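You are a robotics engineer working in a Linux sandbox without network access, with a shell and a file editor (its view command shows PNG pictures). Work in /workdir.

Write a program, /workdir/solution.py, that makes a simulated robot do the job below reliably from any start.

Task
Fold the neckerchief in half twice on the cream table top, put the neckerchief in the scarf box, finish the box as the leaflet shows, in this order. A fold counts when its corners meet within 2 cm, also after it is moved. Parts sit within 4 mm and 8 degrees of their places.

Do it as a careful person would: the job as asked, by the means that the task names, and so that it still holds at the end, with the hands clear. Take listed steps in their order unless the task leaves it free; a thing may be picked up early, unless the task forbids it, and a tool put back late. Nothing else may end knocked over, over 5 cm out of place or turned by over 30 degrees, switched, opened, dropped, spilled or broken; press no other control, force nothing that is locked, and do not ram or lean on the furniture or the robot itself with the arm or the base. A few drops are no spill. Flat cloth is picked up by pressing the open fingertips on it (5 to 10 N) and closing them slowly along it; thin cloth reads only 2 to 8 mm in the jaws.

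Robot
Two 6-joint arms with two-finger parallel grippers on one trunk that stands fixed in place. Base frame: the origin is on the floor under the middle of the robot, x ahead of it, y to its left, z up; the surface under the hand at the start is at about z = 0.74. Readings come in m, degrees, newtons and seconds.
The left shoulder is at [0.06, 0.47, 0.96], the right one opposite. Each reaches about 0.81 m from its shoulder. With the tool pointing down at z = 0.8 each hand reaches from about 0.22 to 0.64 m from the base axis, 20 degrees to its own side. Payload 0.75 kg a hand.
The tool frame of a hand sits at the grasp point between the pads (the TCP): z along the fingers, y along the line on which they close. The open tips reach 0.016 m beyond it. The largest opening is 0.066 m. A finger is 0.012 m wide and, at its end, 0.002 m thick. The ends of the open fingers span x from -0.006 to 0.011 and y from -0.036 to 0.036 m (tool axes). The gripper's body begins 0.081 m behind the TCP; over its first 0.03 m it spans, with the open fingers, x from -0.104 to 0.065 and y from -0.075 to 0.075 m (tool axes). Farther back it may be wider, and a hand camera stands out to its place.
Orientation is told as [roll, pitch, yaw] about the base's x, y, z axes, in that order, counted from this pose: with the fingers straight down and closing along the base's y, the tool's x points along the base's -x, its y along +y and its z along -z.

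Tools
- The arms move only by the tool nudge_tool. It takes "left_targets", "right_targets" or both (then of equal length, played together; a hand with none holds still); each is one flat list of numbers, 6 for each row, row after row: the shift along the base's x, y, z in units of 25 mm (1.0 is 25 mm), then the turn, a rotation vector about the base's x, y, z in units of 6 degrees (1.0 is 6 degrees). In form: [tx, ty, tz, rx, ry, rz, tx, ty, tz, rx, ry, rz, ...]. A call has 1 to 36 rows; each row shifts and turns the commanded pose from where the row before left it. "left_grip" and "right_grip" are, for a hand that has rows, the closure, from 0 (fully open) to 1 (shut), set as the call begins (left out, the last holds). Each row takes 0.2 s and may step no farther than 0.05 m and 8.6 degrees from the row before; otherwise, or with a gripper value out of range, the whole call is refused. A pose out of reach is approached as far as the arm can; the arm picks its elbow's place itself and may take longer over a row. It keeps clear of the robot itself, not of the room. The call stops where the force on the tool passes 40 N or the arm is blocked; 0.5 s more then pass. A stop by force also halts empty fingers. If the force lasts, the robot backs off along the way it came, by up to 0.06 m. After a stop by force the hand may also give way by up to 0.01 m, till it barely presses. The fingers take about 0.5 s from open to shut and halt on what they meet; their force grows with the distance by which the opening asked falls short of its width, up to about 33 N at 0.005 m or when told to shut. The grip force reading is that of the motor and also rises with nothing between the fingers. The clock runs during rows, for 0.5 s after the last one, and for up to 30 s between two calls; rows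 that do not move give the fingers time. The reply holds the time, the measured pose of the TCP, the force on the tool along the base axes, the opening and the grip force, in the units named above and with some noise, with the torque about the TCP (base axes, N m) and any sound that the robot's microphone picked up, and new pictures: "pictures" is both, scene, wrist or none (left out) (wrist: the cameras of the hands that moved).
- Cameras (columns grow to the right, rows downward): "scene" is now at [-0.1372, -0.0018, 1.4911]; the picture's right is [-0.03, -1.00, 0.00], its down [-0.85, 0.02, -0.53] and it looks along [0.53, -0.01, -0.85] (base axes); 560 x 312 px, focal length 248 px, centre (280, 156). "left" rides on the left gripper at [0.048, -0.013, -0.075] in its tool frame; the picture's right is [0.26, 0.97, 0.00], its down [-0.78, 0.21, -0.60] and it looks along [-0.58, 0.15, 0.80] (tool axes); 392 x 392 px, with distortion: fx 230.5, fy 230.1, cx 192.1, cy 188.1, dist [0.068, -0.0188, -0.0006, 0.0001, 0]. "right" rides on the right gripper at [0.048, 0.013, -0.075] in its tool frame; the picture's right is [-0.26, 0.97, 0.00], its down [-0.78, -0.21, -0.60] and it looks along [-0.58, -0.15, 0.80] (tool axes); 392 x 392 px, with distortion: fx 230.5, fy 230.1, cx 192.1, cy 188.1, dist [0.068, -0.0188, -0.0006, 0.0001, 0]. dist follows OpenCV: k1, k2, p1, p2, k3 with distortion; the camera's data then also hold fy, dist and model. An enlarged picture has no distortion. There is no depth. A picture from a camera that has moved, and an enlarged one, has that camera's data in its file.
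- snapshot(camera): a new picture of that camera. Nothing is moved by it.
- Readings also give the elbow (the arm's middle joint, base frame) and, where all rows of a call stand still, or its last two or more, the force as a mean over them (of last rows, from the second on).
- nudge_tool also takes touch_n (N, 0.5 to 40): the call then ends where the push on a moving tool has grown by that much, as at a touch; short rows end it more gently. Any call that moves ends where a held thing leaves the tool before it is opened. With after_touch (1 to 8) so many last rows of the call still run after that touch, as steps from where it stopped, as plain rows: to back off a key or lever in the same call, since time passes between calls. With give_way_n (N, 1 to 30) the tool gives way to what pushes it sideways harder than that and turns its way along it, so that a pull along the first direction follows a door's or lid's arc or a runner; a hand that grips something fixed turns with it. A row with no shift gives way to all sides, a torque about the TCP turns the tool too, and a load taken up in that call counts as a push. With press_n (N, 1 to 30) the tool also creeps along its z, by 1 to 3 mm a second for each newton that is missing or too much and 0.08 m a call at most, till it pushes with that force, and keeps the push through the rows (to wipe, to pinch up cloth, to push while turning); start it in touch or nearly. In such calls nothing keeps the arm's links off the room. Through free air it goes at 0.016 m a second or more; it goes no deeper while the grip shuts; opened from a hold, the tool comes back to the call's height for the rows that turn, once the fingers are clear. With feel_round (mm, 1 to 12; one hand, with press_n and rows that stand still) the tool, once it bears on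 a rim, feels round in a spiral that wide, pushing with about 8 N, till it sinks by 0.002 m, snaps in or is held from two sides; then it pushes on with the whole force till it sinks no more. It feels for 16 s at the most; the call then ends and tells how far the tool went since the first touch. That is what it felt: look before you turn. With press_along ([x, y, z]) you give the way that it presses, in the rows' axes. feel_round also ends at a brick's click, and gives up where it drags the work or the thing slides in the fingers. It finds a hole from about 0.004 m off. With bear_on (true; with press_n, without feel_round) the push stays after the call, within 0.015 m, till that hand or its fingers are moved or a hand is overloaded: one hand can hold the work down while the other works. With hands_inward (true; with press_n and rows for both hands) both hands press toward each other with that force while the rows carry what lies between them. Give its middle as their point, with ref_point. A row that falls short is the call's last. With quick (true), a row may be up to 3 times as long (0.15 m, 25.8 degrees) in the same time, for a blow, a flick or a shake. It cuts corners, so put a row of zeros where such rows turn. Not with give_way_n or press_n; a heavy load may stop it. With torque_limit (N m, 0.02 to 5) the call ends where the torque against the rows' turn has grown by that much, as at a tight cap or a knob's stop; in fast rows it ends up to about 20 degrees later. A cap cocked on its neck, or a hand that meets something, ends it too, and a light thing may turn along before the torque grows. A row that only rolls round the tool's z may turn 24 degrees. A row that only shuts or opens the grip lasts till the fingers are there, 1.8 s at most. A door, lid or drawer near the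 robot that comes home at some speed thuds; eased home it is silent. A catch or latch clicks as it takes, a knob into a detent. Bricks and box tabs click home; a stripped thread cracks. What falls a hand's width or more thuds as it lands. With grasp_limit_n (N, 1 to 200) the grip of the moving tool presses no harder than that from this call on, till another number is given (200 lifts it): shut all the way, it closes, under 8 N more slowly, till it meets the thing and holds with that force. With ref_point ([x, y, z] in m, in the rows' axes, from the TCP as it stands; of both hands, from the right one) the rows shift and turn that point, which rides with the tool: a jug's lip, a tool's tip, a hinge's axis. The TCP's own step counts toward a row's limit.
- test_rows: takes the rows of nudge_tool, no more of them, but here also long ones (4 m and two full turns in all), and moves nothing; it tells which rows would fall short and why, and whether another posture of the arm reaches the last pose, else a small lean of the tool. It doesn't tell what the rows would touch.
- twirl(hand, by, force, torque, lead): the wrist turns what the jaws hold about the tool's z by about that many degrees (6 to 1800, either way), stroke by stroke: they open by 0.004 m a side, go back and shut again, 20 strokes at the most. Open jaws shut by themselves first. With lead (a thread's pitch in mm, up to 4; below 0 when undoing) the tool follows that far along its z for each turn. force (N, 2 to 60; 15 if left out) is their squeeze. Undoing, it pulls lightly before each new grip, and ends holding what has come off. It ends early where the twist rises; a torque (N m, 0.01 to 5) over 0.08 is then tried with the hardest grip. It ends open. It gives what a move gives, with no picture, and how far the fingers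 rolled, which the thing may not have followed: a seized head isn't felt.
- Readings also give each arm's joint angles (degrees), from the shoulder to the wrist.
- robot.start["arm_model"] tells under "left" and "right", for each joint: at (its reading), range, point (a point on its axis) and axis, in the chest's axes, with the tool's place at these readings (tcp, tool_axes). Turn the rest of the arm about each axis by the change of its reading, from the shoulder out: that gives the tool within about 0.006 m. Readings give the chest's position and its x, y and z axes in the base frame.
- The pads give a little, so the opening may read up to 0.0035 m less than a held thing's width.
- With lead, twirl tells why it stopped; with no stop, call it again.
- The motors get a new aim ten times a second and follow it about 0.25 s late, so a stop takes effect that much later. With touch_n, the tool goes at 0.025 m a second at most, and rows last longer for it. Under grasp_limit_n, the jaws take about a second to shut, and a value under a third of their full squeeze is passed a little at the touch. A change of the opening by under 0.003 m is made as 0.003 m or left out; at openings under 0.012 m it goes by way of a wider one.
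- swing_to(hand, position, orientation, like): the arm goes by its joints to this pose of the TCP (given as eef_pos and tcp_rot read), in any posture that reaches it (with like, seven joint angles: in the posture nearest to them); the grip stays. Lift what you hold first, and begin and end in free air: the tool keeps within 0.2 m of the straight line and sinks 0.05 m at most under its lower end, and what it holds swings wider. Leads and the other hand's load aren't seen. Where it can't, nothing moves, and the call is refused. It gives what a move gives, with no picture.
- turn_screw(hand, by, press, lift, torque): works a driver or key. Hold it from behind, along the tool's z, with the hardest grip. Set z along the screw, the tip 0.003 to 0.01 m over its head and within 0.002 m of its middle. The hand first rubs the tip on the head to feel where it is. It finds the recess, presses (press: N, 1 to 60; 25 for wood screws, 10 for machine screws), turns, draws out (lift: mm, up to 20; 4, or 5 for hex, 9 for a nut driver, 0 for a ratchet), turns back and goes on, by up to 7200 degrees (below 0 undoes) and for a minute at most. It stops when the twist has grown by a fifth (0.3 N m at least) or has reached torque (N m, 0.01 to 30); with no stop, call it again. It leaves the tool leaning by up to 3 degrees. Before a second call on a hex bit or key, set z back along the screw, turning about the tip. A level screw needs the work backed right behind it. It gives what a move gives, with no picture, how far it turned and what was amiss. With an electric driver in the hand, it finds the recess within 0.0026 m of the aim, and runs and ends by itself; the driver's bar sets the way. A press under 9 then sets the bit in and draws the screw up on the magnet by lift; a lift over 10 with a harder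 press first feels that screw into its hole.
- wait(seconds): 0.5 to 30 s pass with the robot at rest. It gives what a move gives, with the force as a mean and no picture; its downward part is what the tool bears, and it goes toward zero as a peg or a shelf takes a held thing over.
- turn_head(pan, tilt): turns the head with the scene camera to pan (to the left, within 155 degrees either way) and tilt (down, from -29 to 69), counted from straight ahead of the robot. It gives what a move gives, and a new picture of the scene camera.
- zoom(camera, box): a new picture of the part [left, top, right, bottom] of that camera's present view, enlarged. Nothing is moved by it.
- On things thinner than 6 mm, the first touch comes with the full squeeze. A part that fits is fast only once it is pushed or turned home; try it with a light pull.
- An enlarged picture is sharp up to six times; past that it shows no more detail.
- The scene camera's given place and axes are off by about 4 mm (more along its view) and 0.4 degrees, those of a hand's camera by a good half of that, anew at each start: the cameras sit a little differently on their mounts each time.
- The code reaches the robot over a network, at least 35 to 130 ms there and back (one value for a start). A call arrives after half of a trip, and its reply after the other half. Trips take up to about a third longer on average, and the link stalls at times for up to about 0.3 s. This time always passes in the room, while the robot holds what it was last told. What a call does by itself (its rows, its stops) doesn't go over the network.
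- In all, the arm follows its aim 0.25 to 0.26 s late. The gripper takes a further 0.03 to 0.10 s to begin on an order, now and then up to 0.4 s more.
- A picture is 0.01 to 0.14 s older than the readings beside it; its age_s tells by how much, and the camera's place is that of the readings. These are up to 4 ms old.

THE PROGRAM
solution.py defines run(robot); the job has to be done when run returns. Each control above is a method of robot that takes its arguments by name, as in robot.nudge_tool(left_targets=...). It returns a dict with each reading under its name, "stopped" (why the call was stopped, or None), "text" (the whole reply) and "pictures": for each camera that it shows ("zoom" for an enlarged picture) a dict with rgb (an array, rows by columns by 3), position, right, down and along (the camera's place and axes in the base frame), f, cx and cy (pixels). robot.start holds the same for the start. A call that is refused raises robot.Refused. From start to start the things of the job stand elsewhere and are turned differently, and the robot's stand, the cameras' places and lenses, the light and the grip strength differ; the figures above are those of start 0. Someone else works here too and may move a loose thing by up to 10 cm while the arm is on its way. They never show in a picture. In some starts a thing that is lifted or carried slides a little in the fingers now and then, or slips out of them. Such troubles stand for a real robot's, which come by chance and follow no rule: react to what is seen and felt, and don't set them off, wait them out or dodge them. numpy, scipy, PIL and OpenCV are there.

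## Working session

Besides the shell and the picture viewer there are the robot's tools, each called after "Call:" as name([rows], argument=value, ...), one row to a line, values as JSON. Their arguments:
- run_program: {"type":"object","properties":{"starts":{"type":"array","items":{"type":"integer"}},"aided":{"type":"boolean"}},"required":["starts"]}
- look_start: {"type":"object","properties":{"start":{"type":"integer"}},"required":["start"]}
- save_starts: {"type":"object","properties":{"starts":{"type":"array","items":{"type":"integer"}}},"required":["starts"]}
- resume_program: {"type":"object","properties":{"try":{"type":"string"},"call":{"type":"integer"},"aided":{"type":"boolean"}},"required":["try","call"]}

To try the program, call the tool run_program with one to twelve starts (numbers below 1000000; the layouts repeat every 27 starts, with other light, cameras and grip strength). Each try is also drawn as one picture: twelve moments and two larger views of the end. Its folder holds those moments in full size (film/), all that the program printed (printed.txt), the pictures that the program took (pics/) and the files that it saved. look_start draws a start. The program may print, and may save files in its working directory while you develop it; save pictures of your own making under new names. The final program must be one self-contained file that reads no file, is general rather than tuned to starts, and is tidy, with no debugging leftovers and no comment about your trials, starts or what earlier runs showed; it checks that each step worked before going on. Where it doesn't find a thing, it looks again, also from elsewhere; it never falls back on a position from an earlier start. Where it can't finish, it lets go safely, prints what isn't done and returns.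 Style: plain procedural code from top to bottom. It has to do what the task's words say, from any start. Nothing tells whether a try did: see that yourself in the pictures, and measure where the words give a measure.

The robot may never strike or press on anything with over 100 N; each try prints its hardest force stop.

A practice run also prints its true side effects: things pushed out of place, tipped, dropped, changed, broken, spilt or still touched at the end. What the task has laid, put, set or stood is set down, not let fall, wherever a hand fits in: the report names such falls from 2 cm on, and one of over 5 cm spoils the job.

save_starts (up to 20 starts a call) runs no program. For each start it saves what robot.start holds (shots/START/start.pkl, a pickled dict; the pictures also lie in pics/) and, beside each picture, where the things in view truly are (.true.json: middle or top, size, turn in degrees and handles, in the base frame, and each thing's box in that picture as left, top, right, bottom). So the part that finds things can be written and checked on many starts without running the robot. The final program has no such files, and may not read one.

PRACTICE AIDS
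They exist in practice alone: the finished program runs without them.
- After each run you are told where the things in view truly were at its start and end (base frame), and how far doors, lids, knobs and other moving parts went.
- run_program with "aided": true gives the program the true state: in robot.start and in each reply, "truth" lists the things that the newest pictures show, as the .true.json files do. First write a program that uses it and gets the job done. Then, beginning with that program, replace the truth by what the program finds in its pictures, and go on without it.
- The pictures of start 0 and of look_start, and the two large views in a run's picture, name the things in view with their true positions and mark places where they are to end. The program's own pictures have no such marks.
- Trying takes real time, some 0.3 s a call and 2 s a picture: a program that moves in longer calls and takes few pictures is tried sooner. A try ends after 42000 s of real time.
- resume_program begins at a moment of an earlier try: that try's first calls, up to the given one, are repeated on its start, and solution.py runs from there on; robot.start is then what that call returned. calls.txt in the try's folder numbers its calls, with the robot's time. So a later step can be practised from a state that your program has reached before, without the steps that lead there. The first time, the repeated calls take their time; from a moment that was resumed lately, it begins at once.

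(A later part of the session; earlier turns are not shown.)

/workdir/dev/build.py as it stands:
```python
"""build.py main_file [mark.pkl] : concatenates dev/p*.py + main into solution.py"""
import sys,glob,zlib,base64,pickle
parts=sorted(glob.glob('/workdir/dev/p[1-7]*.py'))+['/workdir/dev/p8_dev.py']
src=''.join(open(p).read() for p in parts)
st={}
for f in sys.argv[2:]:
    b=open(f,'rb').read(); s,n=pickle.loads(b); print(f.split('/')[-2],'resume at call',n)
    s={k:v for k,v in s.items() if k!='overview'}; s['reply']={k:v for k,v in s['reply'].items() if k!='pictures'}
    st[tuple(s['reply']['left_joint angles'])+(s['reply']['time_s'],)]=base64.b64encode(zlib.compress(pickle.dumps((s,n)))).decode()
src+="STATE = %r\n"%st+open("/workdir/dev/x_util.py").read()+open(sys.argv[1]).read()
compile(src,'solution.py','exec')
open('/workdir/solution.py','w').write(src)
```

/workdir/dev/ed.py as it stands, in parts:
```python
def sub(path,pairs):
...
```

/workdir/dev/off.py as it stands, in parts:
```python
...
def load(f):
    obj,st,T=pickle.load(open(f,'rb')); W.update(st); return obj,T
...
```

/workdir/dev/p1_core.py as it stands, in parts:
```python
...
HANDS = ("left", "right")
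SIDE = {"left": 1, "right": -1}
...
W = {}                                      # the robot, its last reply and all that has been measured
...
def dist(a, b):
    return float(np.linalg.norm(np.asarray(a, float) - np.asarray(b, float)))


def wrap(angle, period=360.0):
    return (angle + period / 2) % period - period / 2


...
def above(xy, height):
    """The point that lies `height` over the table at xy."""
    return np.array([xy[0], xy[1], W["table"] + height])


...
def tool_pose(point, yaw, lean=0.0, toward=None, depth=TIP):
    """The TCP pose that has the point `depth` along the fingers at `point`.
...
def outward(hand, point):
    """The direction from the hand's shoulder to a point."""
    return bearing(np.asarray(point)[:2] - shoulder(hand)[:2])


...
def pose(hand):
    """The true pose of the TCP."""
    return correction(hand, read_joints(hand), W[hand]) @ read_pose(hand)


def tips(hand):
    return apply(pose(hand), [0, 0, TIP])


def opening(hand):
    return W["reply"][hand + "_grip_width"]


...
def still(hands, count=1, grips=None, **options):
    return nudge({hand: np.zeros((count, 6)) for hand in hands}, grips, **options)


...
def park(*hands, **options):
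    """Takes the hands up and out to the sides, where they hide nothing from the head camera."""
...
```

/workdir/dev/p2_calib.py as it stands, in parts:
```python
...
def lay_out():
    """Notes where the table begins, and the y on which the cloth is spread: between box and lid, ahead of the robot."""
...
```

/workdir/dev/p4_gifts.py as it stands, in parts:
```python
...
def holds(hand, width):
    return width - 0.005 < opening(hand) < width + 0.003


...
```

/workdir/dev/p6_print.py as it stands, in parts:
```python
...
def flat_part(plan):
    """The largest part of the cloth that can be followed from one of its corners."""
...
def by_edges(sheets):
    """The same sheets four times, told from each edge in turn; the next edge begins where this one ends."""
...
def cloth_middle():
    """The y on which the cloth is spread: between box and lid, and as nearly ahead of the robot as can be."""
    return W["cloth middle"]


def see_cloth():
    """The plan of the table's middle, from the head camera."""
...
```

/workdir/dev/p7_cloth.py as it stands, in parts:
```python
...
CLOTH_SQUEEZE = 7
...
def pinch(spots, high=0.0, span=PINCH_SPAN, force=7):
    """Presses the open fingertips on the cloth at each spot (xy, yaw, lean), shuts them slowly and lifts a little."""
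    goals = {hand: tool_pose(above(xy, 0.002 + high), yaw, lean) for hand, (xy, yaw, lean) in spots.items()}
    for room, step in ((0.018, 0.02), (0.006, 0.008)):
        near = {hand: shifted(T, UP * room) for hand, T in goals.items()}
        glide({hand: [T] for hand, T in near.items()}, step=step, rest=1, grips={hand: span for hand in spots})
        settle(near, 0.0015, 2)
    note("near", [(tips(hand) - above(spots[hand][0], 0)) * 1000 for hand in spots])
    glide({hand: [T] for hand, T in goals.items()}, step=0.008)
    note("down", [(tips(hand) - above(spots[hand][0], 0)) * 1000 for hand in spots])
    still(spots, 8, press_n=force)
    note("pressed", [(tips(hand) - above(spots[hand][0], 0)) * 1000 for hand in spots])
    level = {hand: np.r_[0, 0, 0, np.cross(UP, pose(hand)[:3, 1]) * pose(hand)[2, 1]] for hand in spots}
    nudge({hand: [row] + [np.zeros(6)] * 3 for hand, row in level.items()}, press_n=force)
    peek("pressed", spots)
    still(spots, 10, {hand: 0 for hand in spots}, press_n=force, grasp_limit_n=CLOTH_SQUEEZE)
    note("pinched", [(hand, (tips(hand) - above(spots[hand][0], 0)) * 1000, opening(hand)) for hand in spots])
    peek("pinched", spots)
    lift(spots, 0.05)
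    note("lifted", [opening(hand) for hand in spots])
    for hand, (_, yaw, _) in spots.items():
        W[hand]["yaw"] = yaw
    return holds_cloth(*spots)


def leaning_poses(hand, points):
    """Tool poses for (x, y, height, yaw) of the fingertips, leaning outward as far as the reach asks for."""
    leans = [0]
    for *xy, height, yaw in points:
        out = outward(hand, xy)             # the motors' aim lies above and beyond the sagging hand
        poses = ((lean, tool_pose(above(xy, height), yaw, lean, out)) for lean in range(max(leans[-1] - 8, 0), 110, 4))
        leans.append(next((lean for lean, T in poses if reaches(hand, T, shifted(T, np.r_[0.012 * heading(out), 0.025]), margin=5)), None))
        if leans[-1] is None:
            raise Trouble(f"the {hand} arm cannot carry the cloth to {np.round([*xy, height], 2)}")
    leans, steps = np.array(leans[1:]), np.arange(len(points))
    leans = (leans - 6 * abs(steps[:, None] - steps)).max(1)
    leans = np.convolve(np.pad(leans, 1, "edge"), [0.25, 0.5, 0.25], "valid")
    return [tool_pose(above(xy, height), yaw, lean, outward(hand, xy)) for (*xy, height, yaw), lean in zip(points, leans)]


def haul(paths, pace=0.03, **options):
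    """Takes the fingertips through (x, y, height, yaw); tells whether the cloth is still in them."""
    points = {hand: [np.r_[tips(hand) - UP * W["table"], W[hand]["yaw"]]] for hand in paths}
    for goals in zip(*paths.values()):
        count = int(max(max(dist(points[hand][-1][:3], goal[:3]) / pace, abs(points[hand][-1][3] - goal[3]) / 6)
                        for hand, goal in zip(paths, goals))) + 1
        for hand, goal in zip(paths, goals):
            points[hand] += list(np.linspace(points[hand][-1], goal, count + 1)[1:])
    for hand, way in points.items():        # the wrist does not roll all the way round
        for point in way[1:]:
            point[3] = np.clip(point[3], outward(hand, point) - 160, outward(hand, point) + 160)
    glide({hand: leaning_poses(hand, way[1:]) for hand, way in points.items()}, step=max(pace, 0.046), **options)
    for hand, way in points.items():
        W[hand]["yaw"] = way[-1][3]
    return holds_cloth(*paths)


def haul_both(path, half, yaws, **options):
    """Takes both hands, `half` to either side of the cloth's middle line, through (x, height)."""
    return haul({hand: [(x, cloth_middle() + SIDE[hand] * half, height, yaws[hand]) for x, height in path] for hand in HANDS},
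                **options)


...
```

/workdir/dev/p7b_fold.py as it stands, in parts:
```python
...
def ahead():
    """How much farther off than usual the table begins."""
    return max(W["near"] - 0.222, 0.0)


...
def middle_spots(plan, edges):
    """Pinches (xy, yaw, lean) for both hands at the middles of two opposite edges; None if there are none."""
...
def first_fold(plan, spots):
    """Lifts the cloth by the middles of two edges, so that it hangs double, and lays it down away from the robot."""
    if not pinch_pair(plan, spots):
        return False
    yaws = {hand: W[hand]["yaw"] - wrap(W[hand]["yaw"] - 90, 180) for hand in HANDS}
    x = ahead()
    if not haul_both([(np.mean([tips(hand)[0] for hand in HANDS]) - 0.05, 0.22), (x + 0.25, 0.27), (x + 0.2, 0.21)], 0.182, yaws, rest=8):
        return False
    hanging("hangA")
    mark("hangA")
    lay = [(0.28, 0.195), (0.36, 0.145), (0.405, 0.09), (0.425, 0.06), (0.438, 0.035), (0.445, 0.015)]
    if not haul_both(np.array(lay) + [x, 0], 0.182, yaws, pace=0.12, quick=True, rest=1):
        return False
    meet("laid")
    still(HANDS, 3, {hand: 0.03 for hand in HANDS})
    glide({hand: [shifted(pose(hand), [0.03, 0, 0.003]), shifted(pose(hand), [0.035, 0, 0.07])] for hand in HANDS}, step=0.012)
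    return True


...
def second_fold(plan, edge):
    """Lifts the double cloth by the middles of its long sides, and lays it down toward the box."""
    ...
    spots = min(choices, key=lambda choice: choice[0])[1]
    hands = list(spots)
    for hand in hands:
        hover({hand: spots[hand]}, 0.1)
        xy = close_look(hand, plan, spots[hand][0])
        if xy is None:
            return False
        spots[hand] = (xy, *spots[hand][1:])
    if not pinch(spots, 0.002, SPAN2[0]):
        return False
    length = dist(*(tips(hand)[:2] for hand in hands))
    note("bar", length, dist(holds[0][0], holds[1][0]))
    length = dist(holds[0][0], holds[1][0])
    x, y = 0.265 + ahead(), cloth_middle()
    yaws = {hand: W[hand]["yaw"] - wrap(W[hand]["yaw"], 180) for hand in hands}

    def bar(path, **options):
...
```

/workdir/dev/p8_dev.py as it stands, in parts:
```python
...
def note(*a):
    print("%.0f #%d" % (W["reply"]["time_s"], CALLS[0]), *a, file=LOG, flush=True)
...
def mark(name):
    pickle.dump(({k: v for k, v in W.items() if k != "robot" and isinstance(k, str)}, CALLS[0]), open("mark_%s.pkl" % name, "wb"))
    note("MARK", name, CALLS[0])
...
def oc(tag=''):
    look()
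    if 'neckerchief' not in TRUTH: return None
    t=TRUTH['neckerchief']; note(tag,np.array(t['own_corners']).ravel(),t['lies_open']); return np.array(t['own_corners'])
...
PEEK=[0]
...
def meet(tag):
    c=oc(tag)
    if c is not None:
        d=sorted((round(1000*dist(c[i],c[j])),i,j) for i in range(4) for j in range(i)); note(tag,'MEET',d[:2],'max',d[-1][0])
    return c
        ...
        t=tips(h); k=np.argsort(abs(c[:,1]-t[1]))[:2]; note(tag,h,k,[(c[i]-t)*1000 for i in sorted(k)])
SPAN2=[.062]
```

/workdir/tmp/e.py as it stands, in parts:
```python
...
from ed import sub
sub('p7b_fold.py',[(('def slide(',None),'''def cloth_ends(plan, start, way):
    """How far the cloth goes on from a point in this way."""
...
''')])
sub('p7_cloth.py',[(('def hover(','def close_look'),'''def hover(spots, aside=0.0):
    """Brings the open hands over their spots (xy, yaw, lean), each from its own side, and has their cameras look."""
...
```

```bash
cd /workdir; cat runs/056*/log.txt; ls runs/056* runs/056*/pics runs/056*/film; cat tmp/x_util_old.py
```

```text
322 #175 resumed 175 ['stopped', 'text', 'time_s', 'left_eef_pos', 'left_tcp_rot', 'left_ft_force']
322 #178 middle [ 0.     0.514  0.416 -0.847  2.336]
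322 #178 second [(np.float64(1.2241992680855807), {'left': (array([0.296, 0.007]), -182.94695985939535, np.int64(0)), 'right': (array([ 0.464, -0.004]), -2.7439097379392194, np.int64(18))}), (np.float64(1.2241992680855809), {'right': (array([0.296, 0.007]), 177.05304014060468, np.int64(0)), 'left': (array([ 0.464, -0.004]), -2.743909737939198, np.int64(18))})]
332 #180 close look left [-4.44   2.129] 0.04
337 #182 !! nudge_tool None ['right hand out of reach, approached as far as the arm can: row 4 (row 4: the arm would meet the other arm; short by 0.006 m and 0.0 degrees)']
338 #182 close look right [-2.729 -0.395] 0.00
338 #183 !! nudge_tool None ['right hand out of reach, approached as far as the arm can: row 1 (row 1: the arm would meet the other arm; short by 0.011 m and 0.0 degrees)']
340 #184 !! nudge_tool None ['right hand out of reach, approached as far as the arm can: row 2 (row 2: the arm would meet the other arm; short by 0.004 m and 0.0 degrees)']
341 #185 !! nudge_tool None ['right hand out of reach, approached as far as the arm can: row 1 (row 1: the arm would meet the other arm; short by 0.003 m and 0.0 degrees)']
342 #186 !! nudge_tool None ['right hand out of reach, approached as far as the arm can: row 2 (row 2: the arm would meet the other arm; short by 0.004 m and 0.0 degrees)']
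343 #187 !! nudge_tool None ['right hand out of reach, approached as far as the arm can: row 1 (row 1: the arm would meet the other arm; short by 0.005 m and 0.0 degrees)']
343 #188 !! nudge_tool None ['right hand out of reach, approached as far as the arm can: row 1 (row 1: the arm would meet the other arm; short by 0.003 m and 0.0 degrees)']
344 #188 near [array([ 1.195, -0.631, 20.502]), array([ 1.073, -2.721, 30.875])]
344 #189 !! nudge_tool None ['right hand out of reach, approached as far as the arm can: row 2 (row 2: the arm would meet the other arm; short by 0.003 m and 0.0 degrees)']
345 #189 down [array([-0.067,  1.218, 10.607]), array([ 1.317, -2.372, 22.294])]
348 #190 pressed [array([ 1.232, -1.767, -0.05 ]), array([5.941, 3.648, 5.39 ])]
357 #194 pinched [('left', array([ 3.945, -2.094, -0.288]), 0.0125), ('right', array([10.115,  5.868,  5.218]), 0.0034)]
359 #197 lifted [0.012, 0.0032]
359 #197 bar 0.17792365298823742 0.1684423820428596
364 #198 hangB [array([0.268, 0.112, 0.95 ]), array([0.444, 0.121, 0.95 ])] [0.012, 0.0032]
364 #199 hangB [0.252 0.12  0.791 0.373 0.115 0.741 0.44  0.062 0.741 0.303 0.106 0.769] 0.11
364 #199 MARK hangB 199
367 #201 laid2 [0.228 0.021 0.741 0.339 0.106 0.741 0.461 0.059 0.741 0.283 0.009 0.742] 0.31
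367 #201 laid2 MEET [(56, 3, 0), (112, 3, 1)] max 236
368 #202 EXC Traceback (most recent call last):
  File "solution.py", line 1875, in run
    try: f(V)
         ~^^^
  File "solution.py", line 1885, in run
    ok=second_fold(plan,edge); note('ok',ok)
  File "solution.py", line 1802, in second_fold
    glide({hand: [shifted(pose(hand), [0, -0.03, 0.004]), shifted(pose(hand), [0, -0.035, 0.07])] for hand in HANDS}, step=0.012)
    ~~~~~^^^^^^^^^^^^^^^^^^^^^^^^^^^^^^^^^^^^^^^^^^^^^^^^^^^^^^^^^^^^^^^^^^^^^^^^^^^^^^^^^^^^^^^^^^^^^^^^^^^^^^^^^^^^^^^^^^^^^^^^
  File "solution.py", line 264, in glide
    raise Trouble(f"the {hand} arm cannot follow its path")
<run_path>.Trouble: the left arm cannot follow its path

runs/056_start19:
180_close_left.pkl
182_close_right.pkl
192_peek_pressed_left.pkl
193_peek_pressed_right.pkl
195_peek_pinched_left.pkl
196_peek_pinched_right.pkl
202_x.pkl
calls.txt
film
film.png
log.txt
mark_hangB.pkl
pics
printed.txt
solution.py

runs/056_start19/film:
00_322s.png
01_322s.png
02_322s.png
03_323s.png
04_340s.png
05_340s.png
06_359s.png
07_359s.png
08_364s.png
09_367s.png
10_367s.png
11_369s.png

runs/056_start19/pics:
212_zoom.json
212_zoom.png
213_scene.json
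213_scene.png
214_scene.json
214_scene.png
215_zoom.json
215_zoom.png
217_left.json
217_left.png
219_right.json
219_right.png
230_left.json
230_left.png
231_right.json
231_right.png
233_left.json
233_left.png
234_right.json
234_right.png
238_scene.json
238_scene.png
240_scene.json
240_scene.png
def leaning(hand, point, yaw):
    out = outward(hand, point)
    for lean in range(0, 96, 4):
        T = tool_pose(point, yaw, lean, out)
        if reaches(hand, T, margin=5): return T
    raise Trouble("no pose %s %s" % (hand, point))
def carry(paths, step=.02, **kw):
    glide({h: [leaning(h, above(p[:2], p[2]), p[3]) for p in path] for h, path in paths.items()}, step=step, **kw)
def near_yaw(h, xy, yaw, period=180):
    o = outward(h, xy); return o + wrap(yaw - o, period)
def pinch(goals, V=None, w=.045, press=7, up=.06, high=0.0):
    """goals: hand -> (xy, yaw[, lean])"""
    Ts = {h: tool_pose(above(g[0], 0.003 + high), g[1], *g[2:]) for h, g in goals.items()}
    swing({h: shifted(T, UP*.06) for h, T in Ts.items()}, grips={h: w for h in Ts})
    glide({h: [shifted(T, UP*.02)] for h, T in Ts.items()}, rest=1); settle({h: shifted(T, UP*.02) for h, T in Ts.items()})
    glide({h: [T] for h, T in Ts.items()}, step=.008)
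    for h in Ts:
        t0=W['reply']['time_s']
        still([h], 8, press_n=press); brief('press', h, t0)
        P=pose(h); fix=np.cross(P[:3,1],UP)*-P[2,1]
        nudge({h:[np.r_[0,0,0,fix]]+[np.zeros(6)]*3}, press_n=press, pictures='wrist' if V is not None else 'none'); brief('level', h, t0)
        if V is not None: V.append(crop(hand_view(h)))
        t0=W['reply']['time_s']
        still([h], 10, {h: 0}, press_n=press, grasp_limit_n=LIMIT[0]); brief('shut', h, t0)
    glide({h: [shifted(pose(h), UP*up)] for h in Ts}, step=.015, pictures='wrist' if V is not None else 'none')
    for h in Ts:
        st('up', h)
        if V is not None: V.append(crop(hand_view(h)))
    return all(opening(h) > .0012 for h in Ts)
def release(hands, w=.03, up=.07):
    still(hands, 3, {h: w for h in hands}); glide({h: [shifted(pose(h), UP*up)] for h in hands}, step=.015)
OFF=np.array([-.003,.002])
def zone(V, c=(.42, 0), b=.25): V.append(look_at([above(c, 0)], b))
def brief(tag,h,t0):
    r=W['reply']
    note(tag,'dt %.1f'%(r['time_s']-t0),'z %.4f'%tips(h)[2],'tilt %.1f %.1f'%tuple(np.degrees(pose(h)[2,[1,0]])),'fz',r[h+'_ft_force'][2],'w',r[h+'_grip_width'],'F',r[h+'_gripper_force'])
def crop(v): return {'rgb':cv2.resize(v['rgb'][10:290,56:336],(312,312))}
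def guarded(f):
    def run(robot):
        V=[]; begin(robot)
        try: f(V)
        except Exception as e:
            import traceback; note('EXC',traceback.format_exc()[-400:])
        dump('x',V)
    return run
def bar(path, half, yaws, step=.02, **kw):
    """path: (x,y,h,phi): phi = direction square to the bar"""
    carry({h: [(*(np.array(p[:2]) + SIDE[h]*half*heading(p[3]+90)), p[2], p[3]+yaws[h]) for p in path] for h in HANDS}, step=step, **kw)
def edge_pinch(h, p, along, across, V, a=.031, b=.015, flip=0, lean=0, **kw):
    xy = p[:2]+OFF+along*a+across*b
    return pinch({h: (xy, near_yaw(h, xy, bearing(across)+flip, 360), lean)}, V, **kw)
LIMIT=[8]
def pinch2(goals, V=None, w=.045, press=7, up=.03, apart=.04):
    Ts = {h: tool_pose(above(g[0], 0.003), g[1], *g[2:]) for h, g in goals.items()}
    out = {h: np.r_[unit(goals[h][0]-goals[OTHER[h]][0])*apart/2 + [0,SIDE[h]*apart*2],.08] for h in Ts}
    swing({h: shifted(T, out[h]) for h, T in Ts.items()}, grips={h: w for h in Ts})
    glide({h: [shifted(T, UP*.05),shifted(T, UP*.02)] for h, T in Ts.items()}, rest=1); settle({h: shifted(T, UP*.02) for h, T in Ts.items()})
    glide({h: [T] for h, T in Ts.items()}, step=.008); t0=W['reply']['time_s']
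    still(Ts, 8, press_n=press)
    nudge({h:[np.r_[0,0,0,np.cross(pose(h)[:3,1],UP)*-pose(h)[2,1]]]+[np.zeros(6)]*3 for h in Ts}, press_n=press, pictures='wrist')
    for h in Ts: brief('level', h, t0); note(tips(h)[:2]-goals[h][0]); V.append(crop(hand_view(h)))
    t0=W['reply']['time_s']
    still(Ts, 10, {h: 0 for h in Ts}, press_n=press, grasp_limit_n=LIMIT[0])
    for h in Ts: brief('shut', h, t0)
    glide({h: [shifted(pose(h), UP*up)] for h in Ts}, step=.015, pictures='wrist')
    for h in Ts: st('up', h); V.append(crop(hand_view(h)))
    return all(opening(h) > .0012 for h in Ts)
def plough(h, edge, n, yaw, V, w=.04, push=.02, lean=8, out=.008, shift=.0):
    T=tool_pose(above(edge+n*(w/2-out),.006),yaw,lean,bearing(n))
    swing({h:shifted(T,UP*.06)},grips={h:w}); glide({h:[shifted(T,UP*.02)]},rest=1); settle({h:shifted(T,UP*.02)})
    glide({h:[T]},step=.008); t0=W['reply']['time_s']
    still([h],6,press_n=4); brief('down',h,t0)
    p0=tips(h); t0=W['reply']['time_s']; k=int((push+.005)/.002)
    nudge({h:[np.r_[n*.002,0,0,0,0]]*k+[np.zeros(6)]*2},press_n=4,pictures='wrist'); brief('push',h,t0); V.append(crop(hand_view(h))); note('moved',tips(h)-p0)
    t0=W['reply']['time_s']
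    nudge({h:[np.r_[n*shift/10,0,0,0,0]]*10},{h:0},press_n=5,grasp_limit_n=7,pictures='wrist'); brief('shut',h,t0); V.append(crop(hand_view(h))); note('moved',tips(h)-p0)
```

```bash
cd /workdir; python3 tmp/mg.py tmp/a.png 3 1 runs/056_start19/pics/215_zoom.png runs/056_start19/pics/217_left.png runs/056_start19/pics/230_left.png runs/056_start19/pics/233_left.png runs/056_start19/pics/231_right.png runs/056_start19/pics/234_right.png; cat tmp/mg.py; cat runs/056_start19/calls.txt | tail -30 | cut -c1-200
```

```text
import sys,cv2,numpy as np
# usage: mg.py out cols scale files...
out=sys.argv[1]; cols=int(sys.argv[2]); sc=float(sys.argv[3])
ims=[]
for f in sys.argv[4:]:
    im=cv2.imread(f); im=cv2.resize(im,None,fx=sc,fy=sc,interpolation=cv2.INTER_CUBIC if sc>1 else cv2.INTER_AREA)
    cv2.putText(im,f.split('/')[-1][:-4],(3,14),0,0.45,(0,255,255),1); ims.append(im)
H=max(i.shape[0] for i in ims); W=max(i.shape[1] for i in ims)
ims=[cv2.copyMakeBorder(i,0,H-i.shape[0],0,W-i.shape[1],0) for i in ims]
while len(ims)%cols: ims.append(ims[0]*0)
cv2.imwrite(out,np.vstack([np.hstack(ims[i:i+cols]) for i in range(0,len(ims),cols)]))
173 322.2 s nudge_tool
174 322.3 s snapshot
175 322.4 s zoom
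176 322.5 s snapshot
177 322.6 s snapshot
178 322.7 s zoom
179 330.4 s nudge_tool
180 332.0 s nudge_tool
181 337.0 s nudge_tool
182 338.4 s nudge_tool
183 339.8 s nudge_tool
184 340.8 s nudge_tool
185 341.6 s nudge_tool
186 342.6 s nudge_tool
187 343.4 s nudge_tool
188 344.2 s nudge_tool
189 345.2 s nudge_tool
190 348.2 s nudge_tool
191 350.1 s nudge_tool
192 350.2 s snapshot
193 350.3 s snapshot
194 357.1 s nudge_tool
195 357.2 s snapshot
196 357.3 s snapshot
197 358.7 s nudge_tool
198 364.2 s nudge_tool
199 364.3 s snapshot
200 366.8 s nudge_tool
201 367.1 s snapshot
202 368.5 s nudge_tool
```

View /workdir/tmp/a.png

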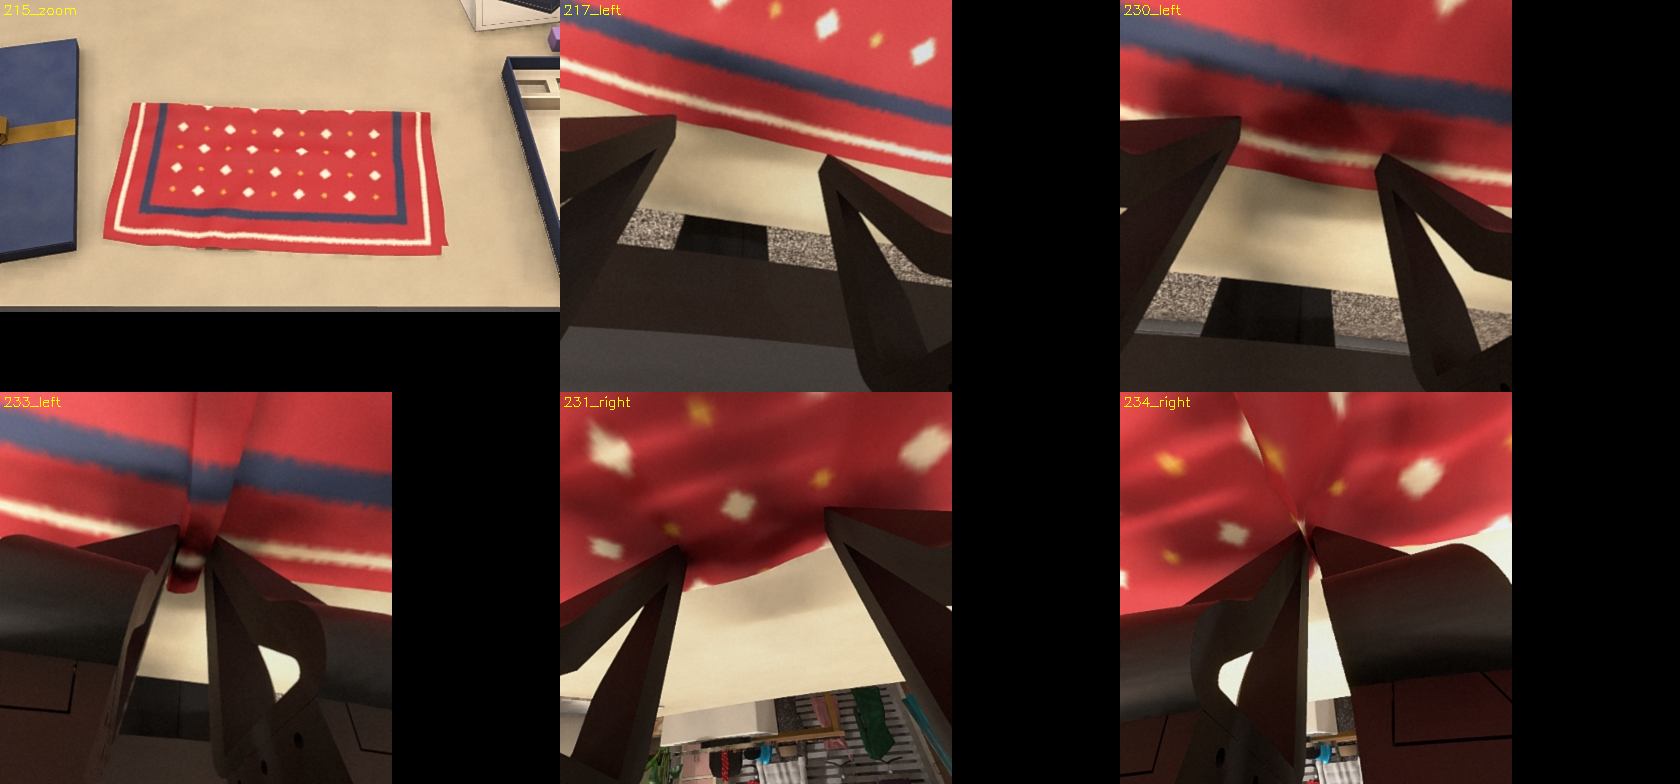

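```bash
cd /workdir; sed -n 1,40p dev/p2_calib.py; grep -n "def lay_out" -A32 dev/p2_calib.py; grep -n "def table_middle" -A5 dev/*.py; cat dev/ed.py; cat tmp/show.py; cat dev/off.py
```

```text
# ---------------------------------------------------------------- box and lid, and calibration on them

def block(length, width, low, high):
    return np.array([[x * length / 2, y * width / 2, z] for z in (low, high)
                     for x, y in ((1, 1), (-1, 1), (-1, -1), (1, -1))])


BOX_HIGH, LID_HIGH = 0.040, 0.022
SHAPES = {"box": block(0.308, 0.248, 0.0, BOX_HIGH), "lid": block(0.318, 0.258, 0.0, LID_HIGH)}


def find_carton(name, view):
    """The rough place (x, y, yaw of the long side) of the box or the lid, or None."""
    half, cell, low = SHAPES[name][0, :2], 0.005, np.array([0.0, -1.0])
    rgb, seen = plan_of(view, low, (0.95, 1.0), SHAPES[name][-1, 2], cell)
    dark = navy(view, rgb) if name == "lid" else np.clip(-colour(view, rgb, 0.5)[2] - 0.2, 0, 1)
    dark = np.where(seen, dark, 0.3).astype(np.float32)
    grid = np.stack(np.mgrid[-48:49, -48:49], -1) * cell
    best = (0.45, None)
    for yaw in range(-90, 90, 3):
        out = (abs(grid @ np.array([heading(yaw), heading(yaw + 90)]).T) - half).max(-1)
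        around = (out > 0.012) & (out < 0.025) if name == "lid" else (out > 0.02) & (out < 0.03)
        parts = ([(out < -0.003, 1.0), (around, -1.0)] if name == "lid" else
                 [((out > -0.008) & (out < 0.002), 1.0), (out < -0.03, -1.0), (around, -0.3)])
        pattern = sum(weight * part / part.sum() for part, weight in parts).astype(np.float32)
        score = cv2.filter2D(dark, -1, pattern)
        at = np.unravel_index(score.argmax(), score.shape)
        if score[at] > best[0]:
            best = score[at], np.r_[low + np.array(at) * cell, yaw]
    return best[1]


def outline_edges(view, corners, reach, T=None):
    """Points where the picture steps from navy to light, sought within `reach` pixels of a block's outline.

    Each row: the edge's two corners, the share of the way between them, the pixel and the outward normal.
    """
    T = view["T"] if T is None else T
165:def lay_out():
166-    """Notes where the table begins, and the y on which the cloth is spread: between box and lid, ahead of the robot."""
167-    W["middle"] = W["box"][1] + 0.385
168-    free = carton_corners("box", W["box"])[:, 1].max() + 0.23, carton_corners("lid", W["lid"])[:, 1].min() - 0.23
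169-    W["cloth middle"] = float(np.clip(0.0, *free) if free[0] < free[1] else np.mean(free))
170-    W["cloth high"] = 0.05
171-    view = look()
172-    red, blue, light = colour(view, plan_of(view, (0.2, W["middle"] - 0.2), (0.3, W["middle"] + 0.3), 0.0, 0.004)[0])
173-    cream = ((np.hypot(red, blue) < 0.12) & (light > -0.4)).mean(1) > 0.3
174-    W["near"] = 0.2 + 0.004 * int(np.flatnonzero(np.r_[True, ~cream[:-5]]).max())
175-
176-
177-def calibrate():
178-    """Looks at the box and the lid with all three cameras, and from that finds how the readings are off."""
179-    target = {"left": "lid", "right": "box"}
180-    for attempt in range(4):
181-        park(*HANDS)
182-        head = W["robot"].turn_head(pan=(0, 0, 6, -6)[attempt], tilt=(44, 48, 50, 50)[attempt])
183-        learn_tint(view_of(head["pictures"]["scene"], "scene"))
184-        views = []
185-        for name in SHAPES:
186-            place, view = locate_carton(name)
187-            if place is not None:
188-                W[name] = place
189-                views.append((view, name, outline_edges(view, carton_corners(name, place), 6)))
190-        if len(views) < 2:
191-            continue
192-        tours = {hand: survey_poses(hand, above(W[target[hand]], 0.02)) for hand in HANDS}
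193-        seen = {hand: 0 for hand in HANDS}
194-        for k in range(max(map(len, tours.values()))):
195-            goals = {hand: tour[k] for hand, tour in tours.items() if k < len(tour)}
196-            swing(goals, rest=3, pictures="wrist", grips={hand: JAWS for hand in goals})
197-            for hand in goals:
dev/p3_see.py:83:def table_middle():
dev/p3_see.py-84-    """The y of the middle of the free part of the table, between the box and the lid."""
dev/p3_see.py-85-    return W["middle"]
dev/p3_see.py-86-
dev/p3_see.py-87-
dev/p3_see.py-88-def survey():
def sub(path,pairs):
    path='/workdir/dev/'+path; s=open(path).read()
    for a,b in pairs:
        if isinstance(a,tuple):
            i=s.index(a[0]); j=s.index(a[1],i) if a[1] else len(s); s=s[:i]+b+s[j:]
        else:
            assert a in s,a; s=s.replace(a,b)
    open(path,'w').write(s)
import sys; sys.path.insert(0,'/workdir/dev')
from off import *
V,T=load(sorted(glob.glob(sys.argv[1]+'/*_'+(sys.argv[4] if len(sys.argv)>4 else 'x')+'.pkl'))[-1])
cols=int(sys.argv[2]); sc=float(sys.argv[3])
ims=[v['rgb'] for v in V]
ims=[cv2.resize(i,(312,312),interpolation=cv2.INTER_AREA) if i.shape[0]==392 else i for i in ims]
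rows=[];cur=[];w=0
for k,i in enumerate(ims):
    i=i.copy(); cv2.putText(i,str(k),(3,16),0,.6,(255,255,0),2)
    if w+i.shape[1]>cols*312: rows.append(np.hstack(cur)); cur=[]; w=0
    cur.append(i); w+=i.shape[1]
rows.append(np.hstack(cur)); montage('/workdir/tmp/a.png',rows,1,sc)
"""offline helper: from off import *"""
import glob,pickle,json,sys
for _p in sorted(glob.glob('/workdir/dev/p[1-7]*.py')): exec(compile(open(_p).read(),_p,'exec'))
np.set_printoptions(precision=3,suppress=True,linewidth=200)
def note(*a): print(*a)
def mark(*a): pass
def dump(*a): pass
def loadpic(base):
    p=json.load(open(base+'.json')); p['rgb']=cv2.imread(base+'.png')[...,::-1].copy()
    for k in('position','right','down','along'): p[k]=np.array(p[k])
    return p
def start(s):
    d=pickle.load(open(f'/workdir/shots/{s}/start.pkl','rb'))
    W.update(reply=d,table=.74,scene={'mount':np.eye(4)}); load_arms(d)
    v=view_of(d['pictures']['scene'],'scene'); learn_tint(v); W['overview']=v
    T={t['name']:t for t in json.load(open(f'/workdir/shots/{s}/pics/000_scene.true.json'))['things'] if 'centre' in t}
    return v,T
def load(f):
    obj,st,T=pickle.load(open(f,'rb')); W.update(st); return obj,T
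def montage(path,ims,cols,sc=1):
    ims=[cv2.resize(np.ascontiguousarray(i),None,fx=sc,fy=sc,interpolation=cv2.INTER_AREA if sc<1 else cv2.INTER_CUBIC) if sc!=1 else i for i in ims]
    ims=[np.dstack([i]*3) if i.ndim==2 else i for i in ims]
    H=max(i.shape[0] for i in ims); Wd=max(i.shape[1] for i in ims)
    ims=[cv2.copyMakeBorder(np.ascontiguousarray(i),0,H-i.shape[0]+2,0,Wd-i.shape[1]+2,0) for i in ims]
    while len(ims)%cols: ims.append(ims[0]*0)
    cv2.imwrite(path,np.vstack([np.hstack(ims[i:i+cols]) for i in range(0,len(ims),cols)])[...,::-1])
def draw_corners(v,plan,corners,T=None,sc=1.0):
    lo=plan['low']; hi=lo+np.array(plan['ink'].shape)*plan['cell']; c=.0015/sc
    im=plan_of(v,lo,hi,.002,c)[0][::-1,::-1].copy()
    def px(p): q=(np.asarray(p)[:2]-lo)/c; return (int(im.shape[1]-1-q[1]),int(im.shape[0]-1-q[0]))
    for sh,m in corners:
        for k in (1,2): cv2.line(im,px(sh[0]),px(sh[0]+.07*sh[k]),(0,255,0) if m<.5 else (0,160,255),1)
        cv2.putText(im,'%.2f'%m,px(sh[0]),0,.45,(0,0,0),1)
    if T and 'neckerchief' in T:
        for p in T['neckerchief']['own_corners']: cv2.circle(im,px(p),3,(0,255,255),1)
    return im
def draw_nodes(v,plan,sheets,T=None,sc=1.0):
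    im=draw_corners(v,plan,[],T,sc); lo=plan['low']; c=.0015/sc
    def px(p): q=(np.asarray(p)[:2]-lo)/c; return (int(im.shape[1]-1-q[1]),int(im.shape[0]-1-q[0]))
    for n,sh in sheets.items():
        p=on_sheet(sh,NODES[list(n)])
        for k in (1,2): cv2.line(im,px(p-.012*sh[k]),px(p+.012*sh[k]),(0,255,0),1)
    return im
```

```bash
cd /workdir; cat > tmp/lay.py <<'E'
import json,glob,numpy as np
for s in range(27):
    f=glob.glob(f'shots/{s}/pics/*scene.true.json')[0]
    d=json.load(open(f)); T=d if isinstance(d,list) else d.get('things',d)
    out=[]
    for t in T:
        n=t['name']
        if 'box' in n or 'lid' in n or 'table' in n or 'necker' in n:
            c=t.get('centre',t.get('top')); out.append('%s %s %s'%(n[:9],np.round(c[:2],3) if c else None,t.get('turn',t.get('yaw'))))
    print(s,' | '.join(out))
E
python3 tmp/lay.py | cut -c1-220; python3 - <<'E'
import json,glob
d=json.load(open(glob.glob('/workdir/shots/0/pics/*scene.true.json')[0])); print(str(d)[:1500])
E
```

```text
0 neckerchi [0.467 0.   ] None | scarf box [ 0.359 -0.385] -90.0 | scarf box [0.422 0.461] -96.0 | scarf box [ 0.39  -0.385] -90.0
1 neckerchi [ 0.411 -0.02 ] None | cream tab [0.56 0.  ] -90.0 | scarf box [ 0.359 -0.385] -90.0 | scarf box [0.38 0.41] -95.0
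2 neckerchi [0.406 0.063] None | cream tab [0.56 0.1 ] -90.0 | scarf box [ 0.36  -0.285] -90.0 | scarf box [0.41  0.489] -90.0 | scarf box [ 0.39  -0.285] -90.0
3 neckerchi [ 0.424 -0.053] None | cream tab [0.56 0.  ] -90.0 | scarf box [ 0.359 -0.385] -90.0 | scarf box [0.39  0.458] -3.0 | scarf box [ 0.39  -0.385] -90.0
4 neckerchi [0.447 0.159] None | cream tab [0.56 0.1 ] -90.0 | scarf box [ 0.36  -0.285] -90.0 | scarf box [0.432 0.501] -84.0 | scarf box [ 0.39  -0.285] -90.0
5 neckerchi [ 0.438 -0.102] None | cream tab [ 0.56 -0.05] -90.0 | scarf box [ 0.359 -0.435] -90.0 | scarf box [0.39  0.309] -169.0 | scarf box [ 0.39  -0.435] -90.0
6 neckerchi [ 0.38  -0.123] None | cream tab [ 0.56 -0.1 ] -90.0 | scarf box [ 0.359 -0.485] -90.0 | scarf box [0.367 0.352] -171.0 | scarf box [ 0.39  -0.485] -90.0
7 neckerchi [ 0.444 -0.026] None | cream tab [0.56 0.  ] -90.0 | scarf box [ 0.359 -0.385] -90.0 | scarf box [0.383 0.35 ] -87.0 | scarf box [ 0.39  -0.385] -90.0
8 neckerchi [ 0.487 -0.034] None | scarf box [ 0.359 -0.385] -90.0 | scarf box [0.419 0.438] -28.0
9 neckerchi [ 0.41  -0.052] None | cream tab [0.56 0.  ] -90.0 | scarf box [ 0.359 -0.385] -90.0 | scarf box [0.426 0.376] -91.0 | scarf box [ 0.39  -0.385] -90.0
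10 neckerchi [ 0.465 -0.005] None | cream tab [0.56 0.  ] -90.0 | scarf box [ 0.359 -0.385] -90.0 | scarf box [0.391 0.389] -164.0 | scarf box [ 0.39  -0.385] -90.0
11 neckerchi [0.412 0.025] None | cream tab [0.56 0.05] -90.0 | scarf box [ 0.359 -0.335] -90.0 | scarf box [0.396 0.453] -86.0 | scarf box [ 0.39  -0.335] -90.0
12 neckerchi [ 0.494 -0.068] None | cream tab [ 0.61 -0.05] -90.0 | scarf box [ 0.409 -0.435] -90.0 | scarf box [0.461 0.411] -162.0 | scarf box [ 0.44  -0.435] -90.0
13 neckerchi [ 0.429 -0.045] None | cream tab [0.56 0.  ] -90.0 | scarf box [ 0.359 -0.385] -90.0 | scarf box [0.471 0.403] -98.0 | scarf box [ 0.39  -0.385] -90.0
14 neckerchi [ 0.395 -0.085] None | cream tab [ 0.56 -0.05] -90.0 | scarf box [ 0.36  -0.435] -90.0 | scarf box [0.38  0.372] -89.0 | scarf box [ 0.39  -0.435] -90.0
15 neckerchi [0.437 0.029] None | cream tab [0.56 0.05] -90.0 | scarf box [ 0.359 -0.335] -90.0 | scarf box [0.415 0.435] -88.0 | scarf box [ 0.39  -0.335] -90.0
16 neckerchi [ 0.459 -0.146] None | cream tab [ 0.56 -0.1 ] -90.0 | scarf box [ 0.36  -0.485] -90.0 | scarf box [0.391 0.362] 165.0 | scarf box [ 0.39  -0.485] -90.0
17 neckerchi [ 0.455 -0.048] None | cream tab [0.56 0.  ] -90.0 | scarf box [ 0.359 -0.385] -90.0 | scarf box [0.42  0.402] -88.0 | scarf box [ 0.39  -0.385] -90.0
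18 neckerchi [ 0.471 -0.042] None | cream tab [0.56 0.  ] -90.0 | scarf box [ 0.36  -0.385] -90.0 | scarf box [0.431 0.394] -2.0 | scarf box [ 0.39  -0.385] -90.0
19 neckerchi [ 0.389 -0.093] None | cream tab [ 0.56 -0.05] -90.0 | scarf box [ 0.359 -0.435] -90.0 | scarf box [0.416 0.382] -80.0 | scarf box [ 0.39  -0.435] -90.0
20 neckerchi [0.428 0.032] None | cream tab [0.56 0.1 ] -90.0 | scarf box [ 0.359 -0.285] -90.0 | scarf box [0.421 0.566] -165.0 | scarf box [ 0.39  -0.285] -90.0
21 neckerchi [ 0.412 -0.065] None | cream tab [ 0.51 -0.05] -90.0 | scarf box [ 0.435 -0.434] -92.0 | scarf box [0.468 0.404] -121.0 | scarf box [ 0.466 -0.435] -92.0
22 neckerchi [ 0.452 -0.043] None | scarf box [ 0.359 -0.385] -90.0 | scarf box [0.41  0.323] -3.0 | scarf box [ 0.39  -0.385] -90.0
23 neckerchi [0.448 0.005] None | cream tab [0.56 0.  ] -90.0 | scarf box [ 0.359 -0.385] -90.0 | scarf box [0.374 0.407] -178.0 | scarf box [ 0.39  -0.385] -90.0
24 neckerchi [ 0.431 -0.135] None | cream tab [ 0.56 -0.1 ] -90.0 | scarf box [ 0.359 -0.485] -90.0 | scarf box [0.385 0.332] 7.0 | scarf box [ 0.39  -0.485] -90.0
25 neckerchi [ 0.417 -0.064] None | cream tab [0.56 0.  ] -90.0 | scarf box [ 0.359 -0.385] -90.0 | scarf box [0.449 0.393] 5.0 | scarf box [ 0.39  -0.385] -90.0
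26 neckerchi [ 0.507 -0.019] None | scarf box [ 0.359 -0.385] -90.0 | scarf box [0.397 0.478] 1.0 | scarf box [ 0.39  -0.385] -90.0
{'time_s': 0.0, 'things': [{'name': 'neckerchief', 'centre': [0.467, 0.0, 0.759], 'corners': [[0.568, -0.068, 0.753], [0.525, 0.06, 0.778], [0.391, 0.089, 0.741], [0.423, -0.14, 0.753]], 'top_z': 0.805, 'own_corners': [[0.483, 0.082, 0.741], [0.401, -0.006, 0.741], [0.448, -0.144, 0.741], [0.556, -0.004, 0.741]], 'lies_open': 0.22, 'box': [248, 102, 312, 144]}, {'name': 'scarf box', 'top': [0.359, -0.385, 0.744], 'size': [0.244, 0.243], 'yaw': -90.0}, {'name': 'scarf box lid', 'centre': [0.422, 0.461, 0.766], 'size': [0.258, 0.318, 0.052], 'yaw': -96.0, 'tilt': 0, 'foot_top_z': [0.74, 0.792], 'box': [92, 103, 195, 181]}, {'name': 'scent bottle', 'centre': [0.715, 0.154, 0.756], 'size': [0.039, 0.021, 0.033], 'yaw': -11.0, 'tilt': 0, 'foot_top_z': [0.74, 0.773], 'box': [233, 77, 241, 87]}, {'name': 'cedar block', 'centre': [0.626, 0.424, 0.755], 'size': [0.027, 0.027, 0.031], 'yaw': 90.0, 'tilt': 0, 'foot_top_z': [0.74, 0.771], 'box': [165, 93, 175, 102]}, {'name': 'ring case', 'centre': [0.594, 0.254, 0.755], 'size': [0.03, 0.03, 0.03], 'yaw': 81.0, 'tilt': 0, 'foot_top_z': [0.74, 0.77], 'box': [205, 97, 216, 108]}, {'name': 'guest soap', 'centre': [0.575, -0.12, 0.754], 'size': [0.036, 0.026, 0.028], 'yaw': 78.0, 'tilt': 0, 'foot_top_z': [0.74, 0.768], 'box': [298, 99, 308, 109]}, {'name': 'lip balm', 'centre': [0.613, -0.399, 0.754], 'size': [0.023, 0.023, 0.029], 'yaw': -33.0, 'tilt': 0, 'foot_top_z': [0.74, 0.769], 'box': [365, 91, 374, 101]}, {'name': 'scarf box', 'centr
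```

```bash
cd /workdir
python3 - <<'E'
import sys; sys.path.insert(0,'dev')
from ed import sub
sub('p2_calib.py',[('''    W["cloth high"] = 0.05
''','''    lines = [np.clip(y, free[0] - 0.023, max(free[1] + 0.02, free[0] - 0.023)) for y in (-0.045, 0.045)]
    W["fold line"] = float(lines[0] if lines[0] < -0.025 or abs(lines[0]) >= lines[1] else lines[1])
    W["cloth high"] = 0.05
''')])
sub('p7_cloth.py',[
('''def leaning_poses(hand, points):
    """Tool poses for (x, y, height, yaw) of the fingertips, leaning outward as far as the reach asks for."""
''','''def leaning_poses(hand, points, sideways):
    """Tool poses for (x, y, height, yaw) of the fingertips, leaning outward or sideways as far as the reach asks for."""
    def toward(xy):
        return -90 * SIDE[hand] if sideways else outward(hand, xy)
'''),
('tool_pose(above(xy, height), yaw, lean, out)) for lean','tool_pose(above(xy, height), yaw, lean, toward(xy))) for lean'),
('return [tool_pose(above(xy, height), yaw, lean, outward(hand, xy)) for','return [tool_pose(above(xy, height), yaw, lean, toward(xy)) for'),
('def haul(paths, pace=0.03, **options):','def haul(paths, pace=0.03, sideways=False, **options):'),
('leaning_poses(hand, way[1:]) for','leaning_poses(hand, way[1:], sideways) for'),
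('def haul_both(path, half, yaws, **options):','def haul_both(path, half, yaws, line="cloth middle", **options):'),
('(x, cloth_middle() + SIDE[hand] * half, height','(x, W[line] + SIDE[hand] * half, height'),
('''    still(spots, 10, {hand: 0 for hand in spots}, press_n=force, grasp_limit_n=CLOTH_SQUEEZE)
''','''    still(spots, 10, {hand: 0 for hand in spots}, press_n=force, grasp_limit_n=CLOTH_SQUEEZE)
    for squeeze in (CLOTH_SQUEEZE + 2, CLOTH_SQUEEZE + 5):
        stuck = [hand for hand in spots if opening(hand) > 0.0055]
        if stuck:
            note("stuck", [opening(hand) for hand in spots])
            still(stuck, 5, {hand: 0 for hand in stuck}, press_n=force, grasp_limit_n=squeeze)
'''),
])
sub('p7b_fold.py',[
('0.182, yaws, rest=8)','0.182, yaws, "fold line", rest=8)'),
('lay = [(0.28, 0.195), (0.36, 0.145), (0.405, 0.09), (0.425, 0.06), (0.438, 0.035), (0.445, 0.015)]','lay = [(0.275, 0.195), (0.35, 0.145), (0.395, 0.09), (0.415, 0.06), (0.428, 0.035), (0.435, 0.015)]'),
('(x + 0.2, 0.21)]','(x + 0.195, 0.21)]'),
('0.182, yaws, pace=0.12','0.182, yaws, "fold line", pace=0.12'),
(('    if not pinch(spots, 0.002, SPAN2[0]):',None),'''    if not pinch(spots, 0.002, *SPAN2):
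        return False
    length = dist(holds[0][0], holds[1][0])
    note("bar", dist(*(tips(hand)[:2] for hand in hands)), length)
    x, y = 0.26 + ahead(), -0.11 if hands[0] == "left" else -0.03
    yaws = {hand: W[hand]["yaw"] - wrap(W[hand]["yaw"], 180) for hand in hands}

    def bar(path, **options):
        return haul({hand: [(x + k * length, y + across, height, yaws[hand]) for across, height in path] for k, hand in enumerate(hands)},
                    sideways=True, **options)
    if not bar([(W["fold line"] - y + 0.02, 0.14), (0.19, 0.24), (0.23, 0.2)], rest=8):
        return False
    note("hangB", [tips(h) for h in hands], [opening(h) for h in hands], [np.degrees(np.arccos(-pose(h)[2, 2])) for h in hands])
    oc("hangB")
    mark("hangB")
    if not bar([(0.155, 0.185), (0.08, 0.14), (0.038, 0.085), (0.018, 0.055), (0.006, 0.033), (0.0, 0.016)], pace=0.12, quick=True, rest=1):
        return False
    meet("laid2")
    mark("laid2")
    still(HANDS, 3, {hand: 0.035 for hand in HANDS})
    haul({hand: [(tips(hand)[0], y - sweep, height, yaws[hand]) for sweep, height in ((0.03, 0.014), (0.035, 0.08))] for hand in HANDS},
         pace=0.012, sideways=True)
    return True
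''')])
sub('p8_dev.py',[('SPAN2=[.062]','SPAN2=[.064,8]')])
E
cat > dev/m_x.py <<'E'
@guarded
def run(V):
    lay_out(); note('line',W['fold line'],W['cloth middle'],W['near'])
    park(*HANDS); plan=see_cloth(); V.append(plan['view'])
    spots=middle_spots(plan,by_edges(flat_part(plan))); note(spots)
    ok=first_fold(plan,spots); note('ok',ok)
    park(*HANDS); meet('fold1'); mark('fold1')
    plan=see_cloth(); V.append(plan['view'])
    E=by_edges(flat_part(plan)); edge=[e for e in E if (3,0) in e and (3,2) in e][0]
    PEEK[0]=1
    ok=second_fold(plan,edge); note('ok',ok)
    park(*HANDS); meet('fold2'); V.append(see_cloth()['view']); mark('fold2')
E
python3 dev/build.py dev/m_x.py runs/046_start19/mark_pass1.pkl runs/046_start4/mark_pass1.pkl runs/045_start0/mark_pass1.pkl runs/046_start9/mark_pass1.pkl runs/046_start5/mark_pass1.pkl runs/045_start16/mark_pass1.pkl; ls runs | tail -22
```

```text
046_start19 resume at call 145
046_start4 resume at call 139
045_start0 resume at call 126
046_start9 resume at call 146
046_start5 resume at call 144
045_start16 resume at call 138
045_start0
045_start12
045_start16
045_start23
045_start4
045_start9
046_start12
046_start19
046_start23
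046_start4
046_start5
046_start9
047_start19
048_start4
049_start19
050_start4
051_start19
052_start19
053_start19
054_start19
055_start19
056_start19
```

Call:
resume_program(try="046_start19", call=145, aided=true)

```text
start 19: the program ran to its end; ended at 381 s after 56 calls; force stops 0; side effects: none; picture: runs/057_start19/film.png
truly, at the start (base frame, m): neckerchief middle [0.389, -0.093, 0.758], its own corners [[0.377, -0.002, 0.741], [0.346, -0.112, 0.741], [0.334, -0.251, 0.741], [0.467, -0.023, 0.741]], 25% lying open; cream table top top [0.56, -0.05, 0.74], turned -90.0 degrees; scarf box top [0.359, -0.435, 0.744], turned -90.0 degrees; scarf box lid middle [0.416, 0.382, 0.766], turned -80.0 degrees; scent bottle middle [0.715, 0.47, 0.756], turned -85.0 degrees; cedar block middle [0.382, 0.162, 0.755], turned -165.0 degrees; ring case middle [0.647, 0.144, 0.755], turned 137.0 degrees; guest soap middle [0.582, -0.187, 0.754], turned -100.0 degrees; lip balm middle [0.594, -0.357, 0.754], turned -74.0 degrees; scarf box middle [0.39, -0.435, 0.76], turned -90.0 degrees
truly, at the end (base frame, m): neckerchief middle [0.381, -0.022, 0.75], its own corners [[0.263, 0.059, 0.741], [0.43, 0.071, 0.741], [0.4, 0.015, 0.741], [0.243, 0.012, 0.741]], 33% lying open; cream table top top [0.56, -0.05, 0.74], turned -90.0 degrees; scarf box top [0.359, -0.435, 0.744], turned -90.0 degrees; scarf box lid middle [0.416, 0.382, 0.766], turned -80.0 degrees; scent bottle middle [0.715, 0.47, 0.756], turned -85.0 degrees; cedar block middle [0.305, 0.549, 0.755], turned -90.0 degrees; ring case middle [0.622, 0.473, 0.755], turned -180.0 degrees; guest soap middle [0.601, -0.411, 0.754], turned -90.0 degrees; lip balm middle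 [0.596, -0.464, 0.754], turned -91.0 degrees; scarf box middle [0.39, -0.435, 0.76], turned -90.0 degrees
```

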